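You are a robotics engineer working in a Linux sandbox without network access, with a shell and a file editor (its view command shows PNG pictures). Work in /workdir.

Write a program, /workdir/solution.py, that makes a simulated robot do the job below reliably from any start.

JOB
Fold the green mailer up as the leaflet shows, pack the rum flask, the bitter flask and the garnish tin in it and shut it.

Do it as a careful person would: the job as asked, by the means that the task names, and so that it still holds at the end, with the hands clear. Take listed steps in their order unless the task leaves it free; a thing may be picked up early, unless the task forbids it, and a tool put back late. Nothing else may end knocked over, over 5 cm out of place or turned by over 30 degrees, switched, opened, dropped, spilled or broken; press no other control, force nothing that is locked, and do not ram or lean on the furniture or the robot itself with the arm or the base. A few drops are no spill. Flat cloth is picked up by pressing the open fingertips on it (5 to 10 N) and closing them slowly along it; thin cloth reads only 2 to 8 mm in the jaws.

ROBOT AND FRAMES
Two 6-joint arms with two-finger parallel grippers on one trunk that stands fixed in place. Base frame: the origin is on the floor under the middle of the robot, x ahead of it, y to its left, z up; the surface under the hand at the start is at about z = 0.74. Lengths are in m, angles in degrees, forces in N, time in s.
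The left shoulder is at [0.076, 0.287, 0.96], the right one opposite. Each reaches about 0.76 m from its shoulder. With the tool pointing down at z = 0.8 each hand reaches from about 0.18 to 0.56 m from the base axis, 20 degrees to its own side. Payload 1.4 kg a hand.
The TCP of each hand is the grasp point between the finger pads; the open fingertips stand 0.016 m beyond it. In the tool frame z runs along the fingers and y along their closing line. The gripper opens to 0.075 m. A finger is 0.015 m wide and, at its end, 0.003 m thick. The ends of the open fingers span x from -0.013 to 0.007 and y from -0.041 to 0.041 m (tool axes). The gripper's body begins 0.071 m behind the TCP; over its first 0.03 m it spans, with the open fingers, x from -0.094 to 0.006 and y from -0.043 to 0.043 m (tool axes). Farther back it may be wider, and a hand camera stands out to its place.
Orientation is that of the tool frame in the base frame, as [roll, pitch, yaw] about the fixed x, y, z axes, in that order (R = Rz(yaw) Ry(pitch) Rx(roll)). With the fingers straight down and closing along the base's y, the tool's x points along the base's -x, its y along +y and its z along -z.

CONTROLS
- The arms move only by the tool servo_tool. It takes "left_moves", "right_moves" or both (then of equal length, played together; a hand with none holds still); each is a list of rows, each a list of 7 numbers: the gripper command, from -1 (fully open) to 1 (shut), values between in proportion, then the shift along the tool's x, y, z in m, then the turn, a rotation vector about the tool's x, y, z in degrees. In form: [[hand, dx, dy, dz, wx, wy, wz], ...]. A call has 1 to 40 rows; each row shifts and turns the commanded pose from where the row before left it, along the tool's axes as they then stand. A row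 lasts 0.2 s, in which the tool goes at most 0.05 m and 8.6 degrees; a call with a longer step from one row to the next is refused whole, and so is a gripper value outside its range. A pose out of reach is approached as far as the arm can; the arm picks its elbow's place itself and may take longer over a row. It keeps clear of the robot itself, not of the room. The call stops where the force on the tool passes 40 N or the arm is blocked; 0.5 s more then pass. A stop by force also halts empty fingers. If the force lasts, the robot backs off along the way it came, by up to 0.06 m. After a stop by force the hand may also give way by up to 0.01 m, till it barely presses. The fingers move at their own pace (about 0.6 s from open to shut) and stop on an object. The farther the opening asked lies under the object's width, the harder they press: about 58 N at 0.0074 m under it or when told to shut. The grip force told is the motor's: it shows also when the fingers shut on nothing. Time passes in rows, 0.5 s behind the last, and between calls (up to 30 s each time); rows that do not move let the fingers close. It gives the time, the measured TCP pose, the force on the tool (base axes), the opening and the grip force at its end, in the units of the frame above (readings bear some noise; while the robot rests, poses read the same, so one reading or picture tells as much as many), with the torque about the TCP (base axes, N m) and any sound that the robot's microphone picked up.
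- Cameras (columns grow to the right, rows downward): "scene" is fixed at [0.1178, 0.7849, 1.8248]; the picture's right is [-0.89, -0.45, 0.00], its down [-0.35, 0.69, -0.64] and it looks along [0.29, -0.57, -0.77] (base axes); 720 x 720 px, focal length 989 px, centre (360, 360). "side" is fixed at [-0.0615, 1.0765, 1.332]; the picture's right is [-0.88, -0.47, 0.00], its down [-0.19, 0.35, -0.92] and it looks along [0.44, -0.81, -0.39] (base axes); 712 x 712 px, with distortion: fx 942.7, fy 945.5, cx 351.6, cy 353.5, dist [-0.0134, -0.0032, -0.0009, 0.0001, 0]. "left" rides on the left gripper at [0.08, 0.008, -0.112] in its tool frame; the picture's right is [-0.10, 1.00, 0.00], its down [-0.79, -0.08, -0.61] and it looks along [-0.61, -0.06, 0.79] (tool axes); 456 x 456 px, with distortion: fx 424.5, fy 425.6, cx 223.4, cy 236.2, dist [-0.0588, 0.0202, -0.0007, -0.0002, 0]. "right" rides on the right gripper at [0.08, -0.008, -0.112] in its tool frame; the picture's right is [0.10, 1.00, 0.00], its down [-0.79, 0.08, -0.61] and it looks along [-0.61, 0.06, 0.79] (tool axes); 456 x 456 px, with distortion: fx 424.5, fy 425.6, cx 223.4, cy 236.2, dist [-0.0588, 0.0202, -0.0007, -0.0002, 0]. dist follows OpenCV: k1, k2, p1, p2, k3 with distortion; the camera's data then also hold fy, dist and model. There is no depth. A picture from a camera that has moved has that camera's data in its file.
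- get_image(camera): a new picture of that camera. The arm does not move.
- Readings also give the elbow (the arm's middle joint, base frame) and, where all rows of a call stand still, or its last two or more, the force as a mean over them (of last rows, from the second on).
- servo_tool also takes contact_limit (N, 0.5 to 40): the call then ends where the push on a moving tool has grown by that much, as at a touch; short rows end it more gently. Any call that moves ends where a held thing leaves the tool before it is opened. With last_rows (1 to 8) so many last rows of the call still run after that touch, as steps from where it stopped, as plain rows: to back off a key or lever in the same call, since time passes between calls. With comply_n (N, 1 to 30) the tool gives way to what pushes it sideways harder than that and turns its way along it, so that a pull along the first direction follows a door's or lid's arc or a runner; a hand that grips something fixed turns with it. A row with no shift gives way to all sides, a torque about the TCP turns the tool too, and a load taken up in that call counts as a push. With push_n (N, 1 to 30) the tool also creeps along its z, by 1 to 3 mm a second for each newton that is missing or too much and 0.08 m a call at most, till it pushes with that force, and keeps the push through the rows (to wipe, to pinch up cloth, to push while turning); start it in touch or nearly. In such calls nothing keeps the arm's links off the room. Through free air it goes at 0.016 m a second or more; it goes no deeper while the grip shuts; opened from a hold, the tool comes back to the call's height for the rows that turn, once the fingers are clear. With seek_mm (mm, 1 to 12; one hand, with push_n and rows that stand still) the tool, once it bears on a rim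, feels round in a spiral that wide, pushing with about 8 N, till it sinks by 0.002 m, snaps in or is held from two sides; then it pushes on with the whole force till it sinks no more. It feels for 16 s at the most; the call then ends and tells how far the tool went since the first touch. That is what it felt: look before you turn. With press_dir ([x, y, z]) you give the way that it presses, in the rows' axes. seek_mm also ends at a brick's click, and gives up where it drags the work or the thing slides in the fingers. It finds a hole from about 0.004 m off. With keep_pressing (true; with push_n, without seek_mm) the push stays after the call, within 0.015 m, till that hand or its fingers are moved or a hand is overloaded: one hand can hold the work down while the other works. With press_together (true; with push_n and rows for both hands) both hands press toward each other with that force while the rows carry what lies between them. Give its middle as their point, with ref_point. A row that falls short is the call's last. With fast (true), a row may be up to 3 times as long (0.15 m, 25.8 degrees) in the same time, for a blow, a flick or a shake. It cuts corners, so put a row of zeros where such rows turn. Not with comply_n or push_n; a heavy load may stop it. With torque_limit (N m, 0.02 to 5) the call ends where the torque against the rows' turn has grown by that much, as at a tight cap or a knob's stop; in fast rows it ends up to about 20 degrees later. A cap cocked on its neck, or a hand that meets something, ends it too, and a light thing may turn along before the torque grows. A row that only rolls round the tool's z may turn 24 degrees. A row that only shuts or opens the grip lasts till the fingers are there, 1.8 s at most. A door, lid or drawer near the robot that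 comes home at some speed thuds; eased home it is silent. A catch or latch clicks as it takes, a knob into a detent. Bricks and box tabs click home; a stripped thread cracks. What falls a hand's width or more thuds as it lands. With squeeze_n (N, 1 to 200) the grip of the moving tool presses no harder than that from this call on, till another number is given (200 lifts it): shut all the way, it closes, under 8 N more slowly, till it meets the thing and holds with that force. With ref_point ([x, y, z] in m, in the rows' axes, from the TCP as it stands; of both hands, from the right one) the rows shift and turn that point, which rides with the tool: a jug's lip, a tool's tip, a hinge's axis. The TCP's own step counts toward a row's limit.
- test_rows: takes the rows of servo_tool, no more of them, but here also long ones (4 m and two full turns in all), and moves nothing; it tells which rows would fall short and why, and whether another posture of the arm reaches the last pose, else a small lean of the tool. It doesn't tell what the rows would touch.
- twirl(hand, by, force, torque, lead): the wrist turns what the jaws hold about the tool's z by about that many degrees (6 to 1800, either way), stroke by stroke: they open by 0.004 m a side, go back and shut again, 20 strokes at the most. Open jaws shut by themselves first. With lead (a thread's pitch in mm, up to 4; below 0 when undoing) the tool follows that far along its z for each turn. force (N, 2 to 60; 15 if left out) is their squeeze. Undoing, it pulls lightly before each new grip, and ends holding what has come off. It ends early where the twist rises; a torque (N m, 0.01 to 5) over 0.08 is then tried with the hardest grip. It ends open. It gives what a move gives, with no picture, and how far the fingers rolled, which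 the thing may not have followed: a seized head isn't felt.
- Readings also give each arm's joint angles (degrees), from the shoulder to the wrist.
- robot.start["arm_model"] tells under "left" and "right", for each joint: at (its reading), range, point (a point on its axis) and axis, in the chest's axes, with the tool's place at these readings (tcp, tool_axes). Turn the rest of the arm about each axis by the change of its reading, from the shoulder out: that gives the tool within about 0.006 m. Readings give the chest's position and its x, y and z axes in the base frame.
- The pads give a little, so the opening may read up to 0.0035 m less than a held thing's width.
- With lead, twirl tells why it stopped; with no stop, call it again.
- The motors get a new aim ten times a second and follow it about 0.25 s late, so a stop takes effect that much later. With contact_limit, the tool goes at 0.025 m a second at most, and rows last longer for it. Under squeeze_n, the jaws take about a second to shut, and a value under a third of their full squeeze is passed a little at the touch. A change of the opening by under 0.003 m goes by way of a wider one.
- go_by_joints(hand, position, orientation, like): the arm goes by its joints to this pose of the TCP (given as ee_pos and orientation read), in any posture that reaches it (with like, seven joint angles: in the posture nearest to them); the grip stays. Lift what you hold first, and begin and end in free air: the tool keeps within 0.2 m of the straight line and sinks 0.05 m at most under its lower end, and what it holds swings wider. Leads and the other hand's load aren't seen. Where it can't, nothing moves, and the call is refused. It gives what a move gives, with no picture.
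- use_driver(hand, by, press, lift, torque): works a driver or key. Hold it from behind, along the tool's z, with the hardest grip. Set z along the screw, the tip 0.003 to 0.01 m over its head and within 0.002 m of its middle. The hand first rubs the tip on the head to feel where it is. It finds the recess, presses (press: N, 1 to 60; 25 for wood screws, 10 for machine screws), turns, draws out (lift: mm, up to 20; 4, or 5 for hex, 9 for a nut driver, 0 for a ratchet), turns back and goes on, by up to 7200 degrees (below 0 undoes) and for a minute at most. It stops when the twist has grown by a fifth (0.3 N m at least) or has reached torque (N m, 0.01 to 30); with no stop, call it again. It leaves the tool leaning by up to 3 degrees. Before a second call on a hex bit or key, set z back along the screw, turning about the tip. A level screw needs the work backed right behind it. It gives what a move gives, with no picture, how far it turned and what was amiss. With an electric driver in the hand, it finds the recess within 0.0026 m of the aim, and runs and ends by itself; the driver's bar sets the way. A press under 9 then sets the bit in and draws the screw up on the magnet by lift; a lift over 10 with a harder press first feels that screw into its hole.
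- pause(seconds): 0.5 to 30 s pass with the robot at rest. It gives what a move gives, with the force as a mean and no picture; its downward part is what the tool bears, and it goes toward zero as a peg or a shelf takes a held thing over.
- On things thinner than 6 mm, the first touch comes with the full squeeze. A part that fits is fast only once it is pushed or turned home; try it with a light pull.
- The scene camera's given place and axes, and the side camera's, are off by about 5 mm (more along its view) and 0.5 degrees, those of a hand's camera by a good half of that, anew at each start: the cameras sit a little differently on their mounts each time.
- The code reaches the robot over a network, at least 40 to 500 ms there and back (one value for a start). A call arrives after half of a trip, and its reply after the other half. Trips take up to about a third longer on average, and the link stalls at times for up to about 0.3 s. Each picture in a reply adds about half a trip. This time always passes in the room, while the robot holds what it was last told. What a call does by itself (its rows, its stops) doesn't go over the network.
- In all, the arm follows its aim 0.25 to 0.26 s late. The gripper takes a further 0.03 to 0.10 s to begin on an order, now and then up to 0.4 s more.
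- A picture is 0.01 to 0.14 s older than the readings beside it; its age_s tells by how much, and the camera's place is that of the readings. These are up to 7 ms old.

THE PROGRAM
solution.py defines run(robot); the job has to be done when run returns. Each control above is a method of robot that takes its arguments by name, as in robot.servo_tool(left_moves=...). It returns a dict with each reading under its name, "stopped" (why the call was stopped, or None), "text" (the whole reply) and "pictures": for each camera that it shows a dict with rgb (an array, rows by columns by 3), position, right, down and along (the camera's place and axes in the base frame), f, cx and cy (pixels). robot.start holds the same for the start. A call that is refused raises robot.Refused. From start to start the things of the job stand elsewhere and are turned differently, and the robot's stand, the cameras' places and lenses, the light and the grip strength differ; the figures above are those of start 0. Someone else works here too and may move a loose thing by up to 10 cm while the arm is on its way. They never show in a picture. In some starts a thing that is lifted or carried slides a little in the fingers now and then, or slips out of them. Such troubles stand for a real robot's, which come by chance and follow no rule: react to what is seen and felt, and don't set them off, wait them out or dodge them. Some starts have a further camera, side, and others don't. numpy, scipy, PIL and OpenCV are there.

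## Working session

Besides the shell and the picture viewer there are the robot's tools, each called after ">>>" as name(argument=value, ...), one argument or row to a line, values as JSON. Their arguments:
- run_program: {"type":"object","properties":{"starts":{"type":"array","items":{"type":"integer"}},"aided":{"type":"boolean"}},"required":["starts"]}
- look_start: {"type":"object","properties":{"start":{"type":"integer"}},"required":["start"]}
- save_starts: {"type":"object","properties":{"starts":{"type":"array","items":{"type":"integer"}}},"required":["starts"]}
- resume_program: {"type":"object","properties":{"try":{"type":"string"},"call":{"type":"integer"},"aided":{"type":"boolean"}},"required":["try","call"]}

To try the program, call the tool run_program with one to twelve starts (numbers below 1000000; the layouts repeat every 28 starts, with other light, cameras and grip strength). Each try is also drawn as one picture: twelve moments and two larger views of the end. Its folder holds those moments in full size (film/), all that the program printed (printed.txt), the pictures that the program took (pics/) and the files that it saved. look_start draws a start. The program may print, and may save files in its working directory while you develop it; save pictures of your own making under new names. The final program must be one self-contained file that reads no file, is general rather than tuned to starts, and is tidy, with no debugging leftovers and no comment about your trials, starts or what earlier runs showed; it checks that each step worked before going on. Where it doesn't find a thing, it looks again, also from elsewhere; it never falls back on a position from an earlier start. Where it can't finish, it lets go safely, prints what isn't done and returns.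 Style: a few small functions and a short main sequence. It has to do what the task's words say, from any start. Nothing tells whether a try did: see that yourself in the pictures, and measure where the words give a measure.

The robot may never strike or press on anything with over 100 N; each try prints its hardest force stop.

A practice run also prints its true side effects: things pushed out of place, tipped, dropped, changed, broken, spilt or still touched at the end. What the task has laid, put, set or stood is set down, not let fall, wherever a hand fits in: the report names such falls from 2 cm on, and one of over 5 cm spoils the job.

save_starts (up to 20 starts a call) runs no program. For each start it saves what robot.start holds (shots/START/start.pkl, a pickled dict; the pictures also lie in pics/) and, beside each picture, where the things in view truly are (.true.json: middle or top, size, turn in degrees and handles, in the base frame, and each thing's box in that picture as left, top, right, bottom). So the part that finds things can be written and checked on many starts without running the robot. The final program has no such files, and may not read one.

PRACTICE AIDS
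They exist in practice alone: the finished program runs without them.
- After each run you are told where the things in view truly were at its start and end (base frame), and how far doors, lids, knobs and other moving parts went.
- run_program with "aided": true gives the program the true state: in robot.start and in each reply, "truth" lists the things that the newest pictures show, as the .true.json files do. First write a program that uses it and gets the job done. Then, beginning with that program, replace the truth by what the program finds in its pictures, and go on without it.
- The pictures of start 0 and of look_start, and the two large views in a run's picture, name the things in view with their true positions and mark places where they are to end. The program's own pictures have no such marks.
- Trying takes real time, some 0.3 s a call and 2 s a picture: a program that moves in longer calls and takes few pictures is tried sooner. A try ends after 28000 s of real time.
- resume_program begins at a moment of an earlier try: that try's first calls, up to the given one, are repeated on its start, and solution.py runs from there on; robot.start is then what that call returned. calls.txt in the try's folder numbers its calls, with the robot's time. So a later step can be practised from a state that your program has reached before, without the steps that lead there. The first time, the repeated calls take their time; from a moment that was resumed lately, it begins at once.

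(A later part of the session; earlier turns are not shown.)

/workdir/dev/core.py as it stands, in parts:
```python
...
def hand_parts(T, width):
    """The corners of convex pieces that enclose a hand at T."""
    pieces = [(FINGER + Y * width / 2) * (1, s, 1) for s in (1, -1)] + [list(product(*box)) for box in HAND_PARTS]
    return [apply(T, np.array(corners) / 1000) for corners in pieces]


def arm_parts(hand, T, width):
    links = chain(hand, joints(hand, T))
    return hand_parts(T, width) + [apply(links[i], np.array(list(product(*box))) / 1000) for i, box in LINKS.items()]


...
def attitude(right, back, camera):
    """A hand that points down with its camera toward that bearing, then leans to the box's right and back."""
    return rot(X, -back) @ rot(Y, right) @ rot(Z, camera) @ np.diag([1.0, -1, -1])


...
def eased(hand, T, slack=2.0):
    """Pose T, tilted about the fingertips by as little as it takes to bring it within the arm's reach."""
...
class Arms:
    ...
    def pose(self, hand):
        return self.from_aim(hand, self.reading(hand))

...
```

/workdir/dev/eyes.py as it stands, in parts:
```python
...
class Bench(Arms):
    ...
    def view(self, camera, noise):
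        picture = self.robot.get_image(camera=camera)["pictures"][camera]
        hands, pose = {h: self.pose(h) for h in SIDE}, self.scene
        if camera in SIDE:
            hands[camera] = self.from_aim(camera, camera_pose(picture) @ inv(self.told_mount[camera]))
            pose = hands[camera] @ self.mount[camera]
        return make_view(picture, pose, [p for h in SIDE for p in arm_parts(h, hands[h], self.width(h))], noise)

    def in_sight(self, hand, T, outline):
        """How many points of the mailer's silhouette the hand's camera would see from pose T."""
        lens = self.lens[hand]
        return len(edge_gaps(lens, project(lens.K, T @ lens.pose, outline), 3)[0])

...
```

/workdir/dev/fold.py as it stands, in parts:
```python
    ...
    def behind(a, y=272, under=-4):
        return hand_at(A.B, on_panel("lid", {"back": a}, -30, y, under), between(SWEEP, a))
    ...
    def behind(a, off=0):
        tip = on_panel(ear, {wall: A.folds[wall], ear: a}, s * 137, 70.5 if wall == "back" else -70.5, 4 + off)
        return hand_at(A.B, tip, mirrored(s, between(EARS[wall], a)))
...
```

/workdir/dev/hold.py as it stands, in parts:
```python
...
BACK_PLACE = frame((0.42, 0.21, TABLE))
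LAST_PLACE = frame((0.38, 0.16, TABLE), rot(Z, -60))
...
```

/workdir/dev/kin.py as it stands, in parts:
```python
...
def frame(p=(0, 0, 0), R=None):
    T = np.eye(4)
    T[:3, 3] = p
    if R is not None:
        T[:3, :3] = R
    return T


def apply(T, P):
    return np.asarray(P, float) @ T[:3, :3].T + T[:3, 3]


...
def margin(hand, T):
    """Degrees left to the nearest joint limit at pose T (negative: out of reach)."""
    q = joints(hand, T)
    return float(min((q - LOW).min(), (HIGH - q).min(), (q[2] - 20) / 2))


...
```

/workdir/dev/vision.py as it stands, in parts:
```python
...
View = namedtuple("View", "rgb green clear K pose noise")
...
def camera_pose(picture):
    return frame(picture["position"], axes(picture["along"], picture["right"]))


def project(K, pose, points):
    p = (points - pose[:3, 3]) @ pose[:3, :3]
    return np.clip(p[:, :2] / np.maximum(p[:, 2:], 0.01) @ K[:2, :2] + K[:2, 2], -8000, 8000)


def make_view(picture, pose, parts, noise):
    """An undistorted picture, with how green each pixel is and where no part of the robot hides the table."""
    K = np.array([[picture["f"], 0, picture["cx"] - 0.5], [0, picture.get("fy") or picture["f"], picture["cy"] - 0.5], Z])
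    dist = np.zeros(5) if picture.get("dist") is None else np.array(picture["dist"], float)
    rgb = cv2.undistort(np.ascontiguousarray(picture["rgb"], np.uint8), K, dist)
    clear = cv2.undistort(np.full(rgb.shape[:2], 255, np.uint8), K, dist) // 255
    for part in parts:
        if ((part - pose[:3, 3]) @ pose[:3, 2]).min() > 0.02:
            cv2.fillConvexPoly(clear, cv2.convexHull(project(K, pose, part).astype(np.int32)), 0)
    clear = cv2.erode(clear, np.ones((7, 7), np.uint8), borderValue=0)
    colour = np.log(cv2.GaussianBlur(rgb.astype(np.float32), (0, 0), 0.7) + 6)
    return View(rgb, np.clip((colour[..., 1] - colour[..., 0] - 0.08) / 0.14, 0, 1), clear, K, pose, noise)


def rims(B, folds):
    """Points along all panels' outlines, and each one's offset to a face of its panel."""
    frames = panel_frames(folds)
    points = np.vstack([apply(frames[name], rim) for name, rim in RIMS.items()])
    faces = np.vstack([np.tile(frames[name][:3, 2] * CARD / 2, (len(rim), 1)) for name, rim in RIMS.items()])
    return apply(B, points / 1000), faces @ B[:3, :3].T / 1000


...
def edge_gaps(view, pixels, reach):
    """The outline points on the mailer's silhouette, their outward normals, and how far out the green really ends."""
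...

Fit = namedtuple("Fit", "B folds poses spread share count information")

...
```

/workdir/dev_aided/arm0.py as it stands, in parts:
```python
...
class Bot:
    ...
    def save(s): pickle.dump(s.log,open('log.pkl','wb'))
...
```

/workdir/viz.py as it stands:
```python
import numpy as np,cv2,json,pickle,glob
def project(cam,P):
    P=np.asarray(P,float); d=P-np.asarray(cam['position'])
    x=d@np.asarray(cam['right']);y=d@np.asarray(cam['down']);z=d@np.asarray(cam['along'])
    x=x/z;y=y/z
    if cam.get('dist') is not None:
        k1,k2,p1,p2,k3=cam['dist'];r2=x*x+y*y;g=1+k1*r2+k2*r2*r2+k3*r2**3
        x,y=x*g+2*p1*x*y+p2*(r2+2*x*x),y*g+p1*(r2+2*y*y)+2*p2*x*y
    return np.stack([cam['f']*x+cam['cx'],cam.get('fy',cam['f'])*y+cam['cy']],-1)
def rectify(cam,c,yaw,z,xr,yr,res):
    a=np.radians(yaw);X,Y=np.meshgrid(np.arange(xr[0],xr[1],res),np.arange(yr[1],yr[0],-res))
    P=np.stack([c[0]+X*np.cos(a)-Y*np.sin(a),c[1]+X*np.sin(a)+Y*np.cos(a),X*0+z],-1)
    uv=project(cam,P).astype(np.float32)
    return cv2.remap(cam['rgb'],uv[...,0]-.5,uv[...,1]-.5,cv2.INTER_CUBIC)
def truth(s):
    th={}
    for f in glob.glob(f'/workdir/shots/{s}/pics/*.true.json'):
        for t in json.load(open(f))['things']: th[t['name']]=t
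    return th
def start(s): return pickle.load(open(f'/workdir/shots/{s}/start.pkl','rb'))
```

```bash
cd /workdir; for s in 26 0 6 15; do echo == $s; grep -h "ratchet:3[68]\|ratchet:42\|ratchet:39" runs/062_start$s/log.txt | cut -c1-110 | sed 's/ratchet//' | head -24; done; for s in 26 7 27 0; do echo == 061 $s;  grep -h "ratchet" runs/061_start$s/log.txt | grep "fr=\|w[456]" | cut -c1-100 | sed 's/ratchet//'| head -9; done; ls runs/062_start19/pics | tail -3
```

```text
== 26
#71 :36 l[-35 -86 3]e[0 -1 2]F[-4 -2 24]w66.8 
#72 :38 l[-35 -69 17]e[0 7 -6]F[1 -1 14]w45.4 fr=2 
#73 :39 l[-34 -80 27]e[1 -3 5]F[-3 4 12]w74.5 
  look :42 v3 n690 sh0.98 err[0.2 0.7 0.1] fr:7>2(1)/2
#81 :36 l[-36 -87 3]e[-1 -2 2]F[-5 -3 24]w66.3 
#82 :38 l[-36 -78 23]e[-1 -2 -1]F[0 -3 16]w59.0 fr=42 
#83 :39 l[-35 -84 27]e[0 -7 5]F[-1 3 10]w74.4 fr=15 
  look :42 v3 n683 sh0.98 err[0.4 0.8 0.1] fr:9>15(1)/15
#91 :36 l[-35 -86 3]e[0 -1 2]F[-7 -5 23]w64.3 
#92 :38 l[-35 -76 22]e[0 -1 -1]F[-1 -3 16]w57.6 fr=57 
#93 :39 l[-34 -83 27]e[1 -7 6]F[-2 1 12]w74.0 fr=25 
  look :42 v3 n671 sh0.97 err[0.1 0.7 0.0] fr:22>25(1)/25
#188 :36 l[32 251 -4]e[-3 -4 -5]F[0 2 28]w67.0 
#189 :38 l[32 242 16]e[-3 -8 -7]F[1 2 26]w61.4 flap=48 
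#190 :39 l[34 250 22]e[-1 0 0]F[1 -2 20]w73.9 flap=20 
  look :42 v3 n529 sh0.87 err[0.5 1.3 0.0] flap:8>20(1)/20
== 0
#69 :36 l[36 -88 1]e[1 -3 0]F[3 -5 28]w68.2 box[0 -4 0|0 0 0] 
#70 :38 l[37 -72 16]e[2 5 -8]F[0 2 10]w44.2 fr=6 box[0 -3 1|0 0 0] 
#71 :39 l[37 -84 25]e[2 -6 3]F[0 0 11]w74.5 box[0 -3 1|0 0 0] 
  look :42 v3 n632 sh0.94 err[0.2 2.1 0.1] fr:7>6(1)/6
#79 :36 l[35 -89 2]e[0 -4 1]F[2 -5 28]w66.1 box[-1 -4 0|0 0 0] 
#80 :38 l[37 -78 21]e[2 -2 -2]F[-1 -5 13]w58.9 fr=47 
#81 :39 l[36 -86 25]e[1 -9 4]F[1 1 10]w74.2 fr=20 
  look :42 v3 n619 sh0.96 err[0.1 1.8 0.2] fr:13>20(1)/20
#89 :36 l[36 -90 1]e[1 -5 0]F[3 -6 29]w61.8 box[0 -6 0|0 0 -1] 
#90 :38 l[37 -78 20]e[2 -4 -2]F[-1 -6 12]w55.8 fr=62 box[0 -4 0|0 0 0] 
#91 :39 l[37 -86 26]e[2 -11 5]F[0 1 11]w73.9 fr=28 box[0 -4 0|0 0 0] 
  look :42 v3 n607 sh0.95 err[0.1 1.9 0.1] fr:27>29(1)/28
== 6
#69 :36 l[-37 -86 3]e[-2 -1 2]F[-1 -3 24]w67.5 
#70 :38 l[-37 -80 25]e[-2 -4 2]F[5 3 0]w48.2 fr=14 stopped in row 10 (left hand): the held thing left t
#88 :36 l[-41 -86 1]e[-6 -1 0]F[-1 -3 30]w64.0 
#89 :38 l[-39 -76 22]e[-4 -1 0]F[1 -5 19]w57.9 fr=56 
#90 :39 l[-38 -84 28]e[-3 -7 7]F[2 1 15]w73.7 fr=25 
  look :42 v3 n617 sh0.98 err[0.4 -0.5 0.0] fr:21>26(1)/25
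== 15
#69 :36 l[-36 -85 2]e[-1 0 1]F[1 -2 18]w69.7 
#70 :38 l[-36 -75 23]e[-1 2 -1]F[2 -3 19]w65.1 fr=45 
#71 :39 l[-35 -82 27]e[0 -3 4]F[4 2 13]w74.1 fr=18 
  look :42 v3 n605 sh0.98 err[1.7 -1.5 0.2] fr:7>18(1)/18
#79 :36 l[-35 -85 2]e[0 0 1]F[1 -3 20]w65.0 
#80 :38 l[-35 -75 21]e[0 0 -2]F[-1 -4 19]w56.7 fr=57 
#81 :39 l[-34 -83 27]e[1 -6 6]F[3 0 13]w74.2 fr=26 
  look :42 v3 n659 sh0.92 err[1.4 -1.8 0.1] fr:25>26(1)/26
== 061 26
#70 :36 l[-35 -86 3]e[0 -2 2]F[-7 0 25]w66.8 
#71 :38 l[-36 -71 19]e[-1 5 -4]F[-1 5 10]w45.8 fr=7 box[1 -3 0|0 0 0] 
#80 :36 l[-35 -86 3]e[0 -1 2]F[-4 -3 23]w66.0 
#81 :38 l[-36 -77 23]e[-1 -1 0]F[-1 -3 15]w58.4 fr=44 
#82 :39 l[-35 -83 27]e[0 -6 5]F[-1 3 10]w74.2 fr=16 
== 061 7
#69 :36 l[-35 -89 1]e[0 -4 0]F[0 -3 21]w66.0 
#70 :38 l[-34 -70 17]e[1 6 -6]F[-1 -5 5]w45.2 
#79 :36 l[-35 -89 1]e[0 -5 0]F[2 -2 22]w67.8 
#80 :38 l[-34 -69 17]e[1 7 -7]F[0 -1 4]w45.3 
#89 :36 l[-35 -89 1]e[0 -4 0]F[0 -2 20]w67.4 
#90 :38 l[-34 -70 17]e[1 7 -7]F[-1 0 4]w43.7 
#99 :36 l[-35 -90 1]e[0 -5 1]F[1 -3 21]w67.4 
#100 :38 l[-34 -70 17]e[1 6 -7]F[0 -1 6]w46.2 
#115 :36 l[-35 -90 2]e[0 -5 1]F[1 -4 18]w64.1 
== 061 27
#68 :36 l[34 -87 0]e[-1 -2 -1]F[0 -1 19]w64.5 
#69 :38 l[34 -72 16]e[-1 3 -7]F[3 -1 11]w45.2 fr=11 
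#78 :36 l[34 -85 0]e[-1 0 -1]F[0 -1 19]w67.5 
#79 :38 l[34 -77 21]e[-1 0 -3]F[0 -2 14]w58.1 fr=50 
#80 :39 l[34 -83 25]e[-1 -5 3]F[2 -1 13]w74.2 fr=21 
#152 :36 l[36 255 -1]e[1 1 -2]F[-2 2 13]w61.0 
#153 :38 l[36 241 14]e[1 -5 -7]F[-3 2 10]w42.0 flap=8 
#162 :36 l[36 255 -1]e[1 1 -2]F[-1 1 14]w62.5 
#163 :38 l[36 247 18]e[1 0 -4]F[-3 4 12]w52.8 flap=48 
== 061 0
#68 :36 l[37 -88 2]e[2 -3 1]F[3 -1 26]w68.1 box[0 -3 0|0 0 0] 
#69 :38 l[38 -73 18]e[3 3 -6]F[0 -6 7]w45.6 box[1 -3 0|0 0 0] 
#78 :36 l[37 -90 1]e[2 -5 0]F[3 -4 29]w69.5 box[0 -3 0|0 0 0] 
#79 :38 l[38 -73 17]e[3 5 -7]F[-1 -1 7]w44.0 box[1 -4 0|0 0 0] 
#88 :36 l[35 -88 4]e[0 -4 3]F[3 2 8]w68.6 stopped in row 3 (left hand): the force on the tool
#104 :36 l[36 -90 1]e[1 -5 0]F[2 -4 29]w69.7 
#105 :38 l[37 -72 17]e[2 6 -8]F[-1 -1 11]w44.3 box[1 -3 0|0 0 0] 
#114 :36 l[37 -90 1]e[2 -6 0]F[4 -5 29]w69.4 box[1 -3 0|0 0 0] 
#115 :38 l[37 -72 17]e[2 5 -8]F[0 -3 10]w43.6 box[1 -4 0|0 0 0] 
198_right.png
201_scene.json
201_scene.png
```

```bash
cd /workdir; sed -n 66,84p dev/steps_aided.py; grep -h -A12 "stage 3" runs/062_start6/log.txt | cut -c1-150;  grep -h "pinch:10[01]" runs/062_start{6,15}/log.txt | cut -c1-150; tail -12 runs/062_start15/log.txt | cut -c1-150
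```

```text
def ratchet(A, h, name, x, camera):
    """Creases a flat panel: one finger pins beside its crease while the other levers its edge up."""
    for n in range(6):
        E = crease_frame(A.B, name)
        P = lambda z, a, w, push=(0, 0, 0): hand_at(E, (x, 6.5, z), (0, a, camera), w, Y, push)
        if n == 0: A.travel({h: P(60, 0, 75)})
        A.move({h: [P(10, -2, 75)]}); A.move({h: [P(-1, -2, 75)]}, step=5, settle=1)
        A.move({h: [P(2.8, -3, 75, (0, 0, -20))]}, step=8, settle=1)
        F, shut = (0, 6, -22), LENGTH[name] - 18
        A.move({h: [P(2.8, -3, LENGTH[name] + 7, F)._replace(width=shut)]}, settle=4, squeeze_n=18 if n == 0 else 14)
        w = A.width(h)
        A.move({h: [P(2.8, a, w, F)._replace(width=shut) for a in (9, 18, 27)]}, turn=3); w2 = A.width(h)
        A.move({h: [P(2.8, 24, w, (0, 0, -12))._replace(width=75)]}, settle=2)
        A.move({h: [P(15, 10, 75)]}, settle=1); rep(A, 'rest w %.0f %.0f' % (w, w2), '', name)
        A.folds[name] += 8; look(A)
        if A.folds[name] > 15: break
    A.move({h: [P(40, 0, 75)]})


== stage 3 crease the tuck flap call 96 t 203
#97 bring:151 r[197 -168 195]e[0 0 0]F[1 0 0]w75.3 
#98 pinch:92 l[-37 -84 57]e[-2 4 -4]F[-5 -1 1]w74.5 
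  look pinch:93 v3 n668 sh0.99 err[0.2 -1.0 -0.1] fr:26>26(1)/25
#102 pinch:96 l[-35 -84 33]e[0 4 -3]F[0 1 2]w74.5 
#103 pinch:97 l[-37 -82 4]e[-2 5 -1]F[-2 -1 6]w74.7 
#104 pinch:98 l[-37 -80 4]e[-2 7 -1]F[-2 -1 6]w52.8 fr=30 
#105 pinch:100 l[-36 -76 15]e[-1 13 -9]F[-4 -1 1]w23.7 fr=59 box[0 -4 1|-1 0 0] stopped in row 12 (left hand): the held thing left the tool; the comma
While trying to crease the tuck flap: stopped in row 12 (left hand): the held thing left the tool; the commanded pose is now the measured one.
#106 get_clear:20 l[-37 -77 14]e[-1 -1 0]F[3 0 -1]w43.6 fr=36 bk=2 box[0 4 4|-3 0 -1] 
#107 get_clear:21 l[-37 -80 103]e[-1 0 -1]F[-1 0 -1]w43.7 fr=28 bk=0 box[0 10 0|0 0 -1] 
#108 get_clear:20 r[197 -167 196]e[0 0 0]F[0 0 1]w75.3 box[0 10 0|0 0 -1] 
#109 get_clear:21 r[215 -186 278]e[1 -1 -1]F[-2 -1 -1]w75.3 box[0 10 0|0 0 -1] 
#105 pinch:100 l[-36 -76 15]e[-1 13 -9]F[-4 -1 1]w23.7 fr=59 box[0 -4 1|-1 0 0] stopped in row 12 (left hand): the held thing left the tool; the comma
#123 pinch:100 l[-34 -90 24]e[1 -1 1]F[-4 -3 8]w26.4 fr=43 
#124 pinch:101 l[-34 -52 44]e[1 7 2]F[1 0 10]w8.0 fr=70 box[-1 23 0|0 0 0] 
#96 pinch:100 l[-35 -88 22]e[0 1 -1]F[0 -1 7]w27.6 fr=43 
#97 pinch:101 l[-36 -62 39]e[-1 -3 -3]F[0 0 1]w3.5 fr=85 stopped in row 12 (left hand): the held thing left the tool; the commanded pose is now the me
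#132 pinch:100 l[-37 -82 26]e[-2 7 3]F[-4 -1 2]w24.0 fr=47 box[-3 6 1|0 0 -1] stopped in row 4 (left hand): the held thing left the tool; the commande
#150 pinch:100 l[-34 -88 23]e[1 1 0]F[6 -1 11]w25.8 fr=49 
#151 pinch:101 l[-36 -82 25]e[-1 -23 -17]F[-1 0 2]w20.4 fr=59 box[-3 -3 0|0 0 0] stopped in row 2 (left hand): the force on the tool passed its limit 
#150 pinch:100 l[-34 -88 23]e[1 1 0]F[6 -1 11]w25.8 fr=49 
#151 pinch:101 l[-36 -82 25]e[-1 -23 -17]F[-1 0 2]w20.4 fr=59 box[-3 -3 0|0 0 0] stopped in row 2 (left hand): the force on the tool passed its limit 
While trying to crease the tuck flap: stopped in row 2 (left hand): the force on the tool passed its limit at 40 N (the readings are from after the st
#152 get_clear:20 l[-34 -83 25]e[2 -1 0]F[-3 0 0]w40.2 fr=46 
#153 get_clear:21 l[-35 -84 112]e[1 0 -3]F[1 0 -1]w40.2 fr=43 box[-3 0 0|0 0 0] 
#154 get_clear:20 r[-103 -597 196]e[0 0 0]F[0 0 -1]w75.0 box[-3 0 0|0 0 0] 
#155 get_clear:21 r[-107 -623 277]e[0 -1 -2]F[-2 1 -3]w75.0 box[-3 0 0|0 0 0] 
#156  l[-225 156 192]e[2 1 -2]F[1 3 2]w75.2 box[-3 1 0|0 0 0] 
#157  r[-102 -599 196]e[1 -1 0]F[1 -2 1]w75.0 
  look  v3 n895 sh0.95 err[1.1 0.3 0.1] fr:41>42(1)/43
TROUBLE 3 could not crease the tuck flap
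== end 3 call 161
```

```bash
cd /workdir; grep -v "spot\|^#[0-9]*  [lr]" runs/062_start6/log.txt | cut -c1-125 | sed -n '1,14p;50,72p'; python3 - <<'E'
import sys;sys.path[:0]=['/workdir/dev','/workdir']
from PIL import Image
import glob
f=sorted(glob.glob('/workdir/runs/062_start19/pics/*scene.png'));print(f)
im=Image.new('RGB',(1080,540))
for i,k in enumerate((f[0],f[-1])): im.paste(Image.open(k).resize((540,540)),(540*i,0))
im.save('/tmp/m.png')
E
```

```text
moved [ 0.  0. -0.  0. -0.  0.] 1.0 421 [12, 12]
adjust [ -0.31 -10.53 -12.23  -0.08  -1.11  -0.3 ] [ 0.56  0.2   0.19  0.97  2.72  0.78  0.05  0.01 -0.01  0.21  1.3  -3.07] 
world [ 0.   0.   0.5 -4.9 -2.1  0. ] 127.7
== stage 1 find the goods call 57 t 133
== stage 2 crease the front wall call 60 t 136
#61 ratchet:27 r[197 -170 195]e[-1 0 0]F[2 3 2]w75.3 
#62 ratchet:28 l[-36 -85 61]e[-1 2 1]F[1 1 0]w75.2 
  look ratchet:29 v3 n759 sh0.99 err[0.0 -0.2 0.0] fr:0>0(1)/0
#66 ratchet:33 l[-35 -86 9]e[0 2 0]F[-1 0 2]w75.2 
#67 ratchet:34 l[-35 -86 4]e[0 2 5]F[-2 1 12]w75.1 
#68 ratchet:35 l[-36 -86 3]e[-1 1 2]F[-1 0 23]w75.0 
#69 ratchet:36 l[-37 -86 3]e[-2 -1 2]F[-1 -3 24]w67.5 
#70 ratchet:38 l[-37 -80 25]e[-2 -4 2]F[5 3 0]w48.2 fr=14 stopped in row 10 (left hand): the held thing left the tool; the co
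While trying to crease the front wall: stopped in row 10 (left hand): the held thing left the tool; the commanded pose is now
#121 pinch:97 l[-33 -92 10]e[2 -2 1]F[-1 0 1]w67.5 
#122 pinch:98 l[-34 -90 10]e[1 -1 2]F[-2 -1 2]w48.2 
#123 pinch:100 l[-34 -90 24]e[1 -1 1]F[-4 -3 8]w26.4 fr=43 
#124 pinch:101 l[-34 -52 44]e[1 7 2]F[1 0 10]w8.0 fr=70 box[-1 23 0|0 0 0] 
#125 pinch:102 l[-34 -52 44]e[1 7 2]F[0 0 10]w7.9 box[-1 23 0|0 0 0] 
While trying to crease the tuck flap: the front wall is not between the fingers.
#126 get_clear:20 l[-33 -53 43]e[1 0 -1]F[-2 -2 0]w27.8 fr=44 box[-1 35 0|0 0 -1] 
#127 get_clear:21 l[-33 -53 132]e[1 0 -2]F[0 0 -1]w27.7 fr=41 box[-1 35 0|0 0 -1] 
#128 get_clear:20 r[202 -174 194]e[1 -1 -1]F[-1 -1 -1]w75.3 box[-1 35 0|0 0 -1] 
#129 get_clear:21 r[220 -192 277]e[1 -1 0]F[-2 -1 -4]w75.3 box[-1 35 0|0 0 -1] 
  look  v3 n1034 sh0.92 err[0.7 -0.1 -0.2] fr:29>40(1)/41
#135 bring:151 r[205 -205 195]e[0 0 0]F[1 2 0]w75.3 
#136 pinch:92 l[-33 -92 74]e[2 -1 0]F[-6 -3 -1]w52.0 
  look pinch:93 v3 n702 sh0.98 err[0.1 -0.1 -0.1] fr:40>42(1)/41
#140 pinch:96 l[-33 -91 51]e[2 -1 0]F[-3 0 1]w51.0 
#141 pinch:97 l[-34 -92 21]e[1 -2 0]F[0 0 1]w51.0 
#142 pinch:98 l[-34 -91 22]e[1 -1 2]F[0 0 1]w33.9 stopped in row 4 (left hand): the held thing left the tool; the commanded p
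While trying to crease the tuck flap: stopped in row 4 (left hand): the held thing left the tool; the commanded pose is now t
#143 get_clear:20 l[-35 -92 21]e[-1 -1 -1]F[1 0 1]w54.1 
#144 get_clear:21 l[-35 -91 110]e[0 -1 -2]F[1 1 -1]w54.1 
#145 get_clear:20 r[205 -205 195]e[0 0 0]F[1 0 0]w75.3 
#146 get_clear:21 r[222 -224 277]e[1 0 -1]F[-2 -2 -2]w75.3 
  look  v3 n1019 sh0.99 err[0.5 0.6 -0.1] fr:42>41(0)/40
['/workdir/runs/062_start19/pics/000_scene.png', '/workdir/runs/062_start19/pics/004_scene.png', '/workdir/runs/062_start19/pics/071_scene.png', '/workdir/runs/062_start19/pics/072_scene.png', '/workdir/runs/062_start19/pics/074_scene.png', '/workdir/runs/062_start19/pics/076_scene.png', '/workdir/runs/062_start19/pics/138_scene.png', '/workdir/runs/062_start19/pics/139_scene.png', '/workdir/runs/062_start19/pics/141_scene.png', '/workdir/runs/062_start19/pics/143_scene.png', '/workdir/runs/062_start19/pics/201_scene.png']
```

View /tmp/m.png

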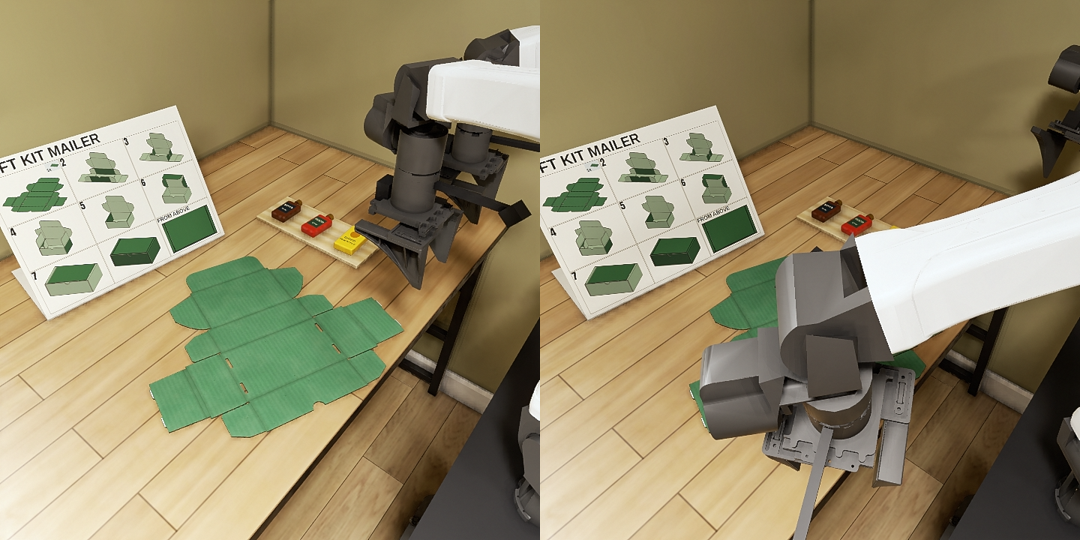

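```bash
cd /workdir; python3 - <<'E'
v=open('dev/vision.py').read()
v=v.replace('''    for part in parts:
        if ((part - pose[:3, 3]) @ pose[:3, 2]).min() > 0.02:
            cv2.fillConvexPoly(clear, cv2.convexHull(project(K, pose, part).astype(np.int32)), 0)
    clear = cv2.erode(clear, np.ones((7, 7), np.uint8), borderValue=0)
''','''    clear = cv2.erode(clear, np.ones((7, 7), np.uint8), borderValue=0)
''').replace('''    return View(rgb, np.clip((colour[..., 1] - colour[..., 0] - 0.08) / 0.14, 0, 1), clear, K, pose, noise)
''','''    return behind(View(rgb, np.clip((colour[..., 1] - colour[..., 0] - 0.08) / 0.14, 0, 1), clear, K, pose, noise), parts)
''').replace('''def make_view(''','''def behind(view, parts):
    """The view with whatever these convex parts of the robot hide masked out."""
    mask = np.ones_like(view.clear)
    for part in parts:
        if ((part - view.pose[:3, 3]) @ view.pose[:3, 2]).min() > 0.02:
            cv2.fillConvexPoly(mask, cv2.convexHull(project(view.K, view.pose, part).astype(np.int32)), 0)
    return view._replace(clear=view.clear * cv2.erode(mask, np.ones((7, 7), np.uint8)))


def make_view(''').replace('behind(','masked(')
v=v.replace('''Fit = namedtuple(''','''def in_sight(view, outline):
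    """How many points of the mailer's silhouette the view shows."""
    return len(edge_gaps(view, project(view.K, view.pose, outline), 3)[0])


Fit = namedtuple(''')
open('dev/vision.py','w').write(v)
E
cat > /tmp/pk.py <<'E'
import sys;sys.path[:0]=['/workdir/dev','/workdir']
import viz
from fold import *
np.set_printoptions(linewidth=200)
C=[(0.27,0.5,0.95),(0.2,0.52,0.92),(0.12,.58,.92),(0.22,0.4,0.97),(0.24,0.3,1.),(0.4,0.62,0.9),(.3,.68,.9),(.45,.55,.95)]
for s in range(28):
    p=viz.start(s)['pictures']['scene'];v=make_view(p,camera_pose(p),[],None);m=viz.truth(s)['green mailer'];o=[]
    for B,f in((frame([*m['centre'][:2],.74],rot(Z,m['yaw'])),FLAT),(BACK_PLACE,FLAT),(frame((.41,.24,.74),rot(Z,-90)),{'back':85,'front':50})):
        out=rims(B,f)[0];n=in_sight(v,out);r=[]
        for place in C:
            x,y,_=apply(B,.04*Y)-place;T=frame(place,rot(Z,np.degrees(np.arctan2(y,x)))@attitude(-20,0,180))
            r.append('%2d'%min(99,100*in_sight(masked(v,arm_parts('left',T,75)),out)/n) if margin('left',T)>3 else ' -')
        o.append(' '.join(r))
    print('%2d'%s,np.round(p['position'],2),' | '.join(o))
E
python3 /tmp/pk.py
```

```text
 0 [0.12 0.78 1.82] 59 93  - 71 71  -  -  - | 47 64  - 61 85  -  -  - | 48 82  - 73 73  -  -  -
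 1 [-0.25  0.82  2.31] 57 58  - 79 77  -  -  - | 32 47  - 62 63  -  -  - | 40 53  - 71 56  -  -  -
 2 [0.05 0.61 1.4 ]  -  -  -  0 52  -  -  - | 26  0  - 37 86  -  -  - |  0  0  - 24 69  -  -  -
 3 [0.41 0.64 1.48]  -  -  - 96 87  -  -  - | 92 99  - 89 95  -  -  - | 96 99  - 99 99  -  -  -
 4 [-0.2   0.84  2.19] 60 73  - 66 61  -  -  - | 31 46  - 63 65  -  -  - | 37 52  - 68 58  -  -  -
 5 [-0.15  0.85  2.24]  -  -  - 57 52  -  -  - | 31 51  - 66 68  -  -  - | 42 62  - 72 59  -  -  -
 6 [0.45 0.59 1.4 ]  -  -  - 99 99  -  -  - | 99 99  - 96 99  -  -  - | 99 99  - 99 99  -  -  -
 7 [-0.11  0.88  2.32] 55  -  - 73 66  -  -  - | 37 55  - 67 71  -  -  - | 46 67  - 74 64  -  -  -
 8 [-0.01  0.74  1.64]  -  -  -  1 32  -  -  - | 10 45  - 44 65  -  -  - |  5 43  - 29 55  -  -  -
 9 [0.48 0.78 1.39] 99  -  - 99 99  -  -  - | 88 99  - 99 99  -  -  - | 99 99  - 99 99  -  -  -
10 [0.22 0.41 1.72]  -  -  - 91 66  -  -  - | 87 99  - 77 69  -  -  - | 97 99  - 87 77  -  -  -
11 [0.21 0.61 1.39] 37  -  - 46 62  -  -  - |  0 67  - 48 83  -  -  - | 13 91  - 45 74  -  -  -
12 [0.49 0.81 1.35] 99 99  - 99 99  -  -  - | 88 99  - 99 99  -  -  - | 99 99  - 99 99  -  -  -
13 [0.43 0.75 1.65] 90 99  - 99 99  -  -  - | 81 99  - 88 93  -  -  - | 95 99  - 99 99  -  -  -
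14 [0.32 0.72 1.45] 75 99  - 93 95  -  -  - | 56 98  - 76 98  -  -  - | 65 99  - 96 99  -  -  -
15 [0.25 0.78 1.57] 60 87  - 86 99  -  -  - | 54 77  - 73 89  -  -  - | 63 99  - 78 86  -  -  -
16 [0.09 0.58 1.96] 90  -  - 78 78  -  -  - | 66 83  - 69 64  -  -  - | 77 99  - 79 63  -  -  -
17 [0.25 0.67 1.88]  -  -  - 93 77  -  -  - | 74 99  - 69 77  -  -  - | 93 99  - 85 75  -  -  -
18 [0.56 0.75 1.52] 99 99  - 99 99  -  -  - | 99 99  - 99 99  -  -  - | 99 99  - 99 99  -  -  -
19 [0.13 0.71 1.43]  0 59  - 69 84  -  -  - | 13 36  - 65 93  -  -  - |  2 36  - 53 79  -  -  -
20 [0.19 0.79 1.35] 33 60  - 82 99  -  -  - | 51 50  - 86 99  -  -  - | 21 57  - 78 99  -  -  -
21 [0.18 0.38 1.64] 99  -  - 99 81  -  -  - | 96 99  - 79 58  -  -  - | 97 99  - 81 77  -  -  -
22 [0.34 0.76 1.45] 70 99  - 93 99  -  -  - | 60 99  - 82 99  -  -  - | 71 99  - 99 99  -  -  -
23 [0.04 0.46 1.66] 56 72  - 52 53  -  -  - | 43 57  - 36 53  -  -  - | 51 74  - 49 42  -  -  -
24 [-0.12  0.69  1.84] 42  -  - 43 49  -  -  - | 20 38  - 31 63  -  -  - | 21 43  - 32 56  -  -  -
25 [0.32 0.61 1.64] 99 99  - 99 88  -  -  - | 76 99  - 80 82  -  -  - | 87 99  - 98 88  -  -  -
26 [0.26 0.42 1.64] 99  -  - 99 84  -  -  - | 99 99  - 93 63  -  -  - | 99 99  - 99 74  -  -  -
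27 [0.09 0.57 1.5 ] 26 61  - 30 60  -  -  - |  0 42  - 29 72  -  -  - | 12 51  - 18 52  -  -  -
```

```bash
cd /workdir; cat > /tmp/pk.py <<'E'
import sys;sys.path[:0]=['/workdir/dev','/workdir']
import viz,time
from fold import *
np.set_printoptions(linewidth=200)
C=[(25,.2,.97),(45,.28,.95),(60,.26,.92),(75,.26,.92),(90,.26,.92),(105,.26,.92)]
P=viz.start(0)['pictures'];st=viz.start(0)
mount=inv(frame(st['left_ee_pos'],Rotation.from_euler('xyz',st['left_orientation'],degrees=True).as_matrix()))@camera_pose(P['left'])
lens=make_view(P['left'],mount,hand_parts(np.eye(4),75),None)
for s in (0,1,2,4,8,11,19,20,23,24,26,27):
    p=viz.start(s)['pictures']['scene'];v=make_view(p,camera_pose(p),[],None);m=viz.truth(s)['green mailer'];o=[]
    for B,f in((frame([*m['centre'][:2],.74],rot(Z,m['yaw'])),FLAT),(BACK_PLACE,FLAT),(frame((.41,.24,.74),rot(Z,-90)),{'back':85,'front':50}),(LAST_PLACE,{'back':88,'front':88})):
        out=rims(B,f)[0];n=in_sight(v,out);r=[]
        for az,rad,z in C:
            place=np.array([.06,.3,z])+rad*rot(Z,az)@X
            x,y,_=apply(B,.04*Y)-place;T=frame(place,rot(Z,max(az-112,np.degrees(np.arctan2(y,x))))@attitude(-20,0,180));T=eased('left',T,4)
            r.append('%2d/%-2d'%(min(99,100*in_sight(masked(v,arm_parts('left',T,75)),out)/n),in_sight(lens._replace(pose=T@mount),out)/4) if margin('left',T)>3 else '  -  ')
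        o.append(' '.join(r))
    print('%2d'%s,' | '.join(o))
E
time python3 /tmp/pk.py
```

```text
 0 61/80 63/54 99/48 99/61 99/41 99/17 | 60/58 57/73 66/65 98/55 99/56 99/34 | 61/54 53/49 93/65 99/43 99/33 99/23 | 25/77 48/118 87/39 99/22 99/9  99/4 
 1 74/66 57/70 59/58 74/54 89/58 99/50 | 61/58 32/73 49/65 58/55 75/56 81/34 | 71/54 41/49 57/65 71/43 99/33 99/23 | 37/77 40/118 47/39 59/22 74/9  99/4 
 2  0/62  0/54  0/60 45/34 82/20 99/0  | 48/58 20/73  0/65 43/55 81/56 99/34 | 36/54  0/49 10/65 41/43 99/33 99/23 |  7/77 11/118  0/39 22/22 94/9  99/4 
 4 64/55 62/61 74/62 93/63 99/32 99/4  | 56/58 30/73 48/65 59/55 77/56 87/34 | 61/54 39/49 56/65 74/43 99/33 99/23 | 28/77 33/118 42/39 58/22 78/9  99/4 
 8  0/59  8/68 37/58 55/31 77/0  89/0  | 46/58  8/73 53/65 65/55 83/56 99/34 | 32/54  9/49 48/65 69/43 99/33 99/23 |  7/77  5/118 30/39 66/22 99/9  99/4 
11 39/62 43/75 99/63 99/42 99/17 99/0  | 47/58  7/73 74/65 99/55 99/56 99/34 | 45/54 23/49 99/65 99/43 99/33 99/23 |  6/77  0/118 94/39 99/22 99/9  99/4 
19 64/78  8/55 63/45 99/60 99/43 99/33 | 64/58 12/73 44/65 86/55 99/56 99/34 | 51/54  1/49 47/65 99/43 99/33 99/23 | 28/77  4/118 34/39 91/22 99/9  99/4 
20 83/77 41/76 65/55 99/55 99/53 99/30 | 89/58 50/73 55/65 99/55 99/56 99/34 | 75/54 29/49 67/65 99/43 99/33 99/23 | 78/77  2/118 34/39 99/22 99/9  99/4 
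23 53/72 58/59 74/54 99/51 99/53 99/37 | 37/58 44/73 58/65 76/55 89/56 95/34 | 45/54 55/49 77/65 99/43 99/33 99/23 | 44/77 52/118 69/39 86/22 99/9  99/4 
24 39/56 44/57 56/61 69/58 80/32 97/0  | 32/58 23/73 40/65 55/55 67/56 81/34 | 34/54 22/49 46/65 61/43 85/33 99/23 | 22/77 31/118 34/39 47/22 67/9  99/4 
26 99/57 99/58 99/68 99/40 99/25 99/0  | 84/58 99/73 99/65 99/55 99/56 99/34 | 95/54 99/49 99/65 99/43 99/33 99/23 | 88/77 99/118 99/39 99/22 99/9  99/4 
27 29/80 33/57 64/59 99/73 99/43 99/23 | 33/58  5/73 48/65 74/55 99/56 99/34 | 16/54 18/49 54/65 99/43 99/33 99/23 |  2/77 10/118 49/39 82/22 99/9  99/4 
real	0m7.108s
user	0m6.990s
sys	0m0.350s
```

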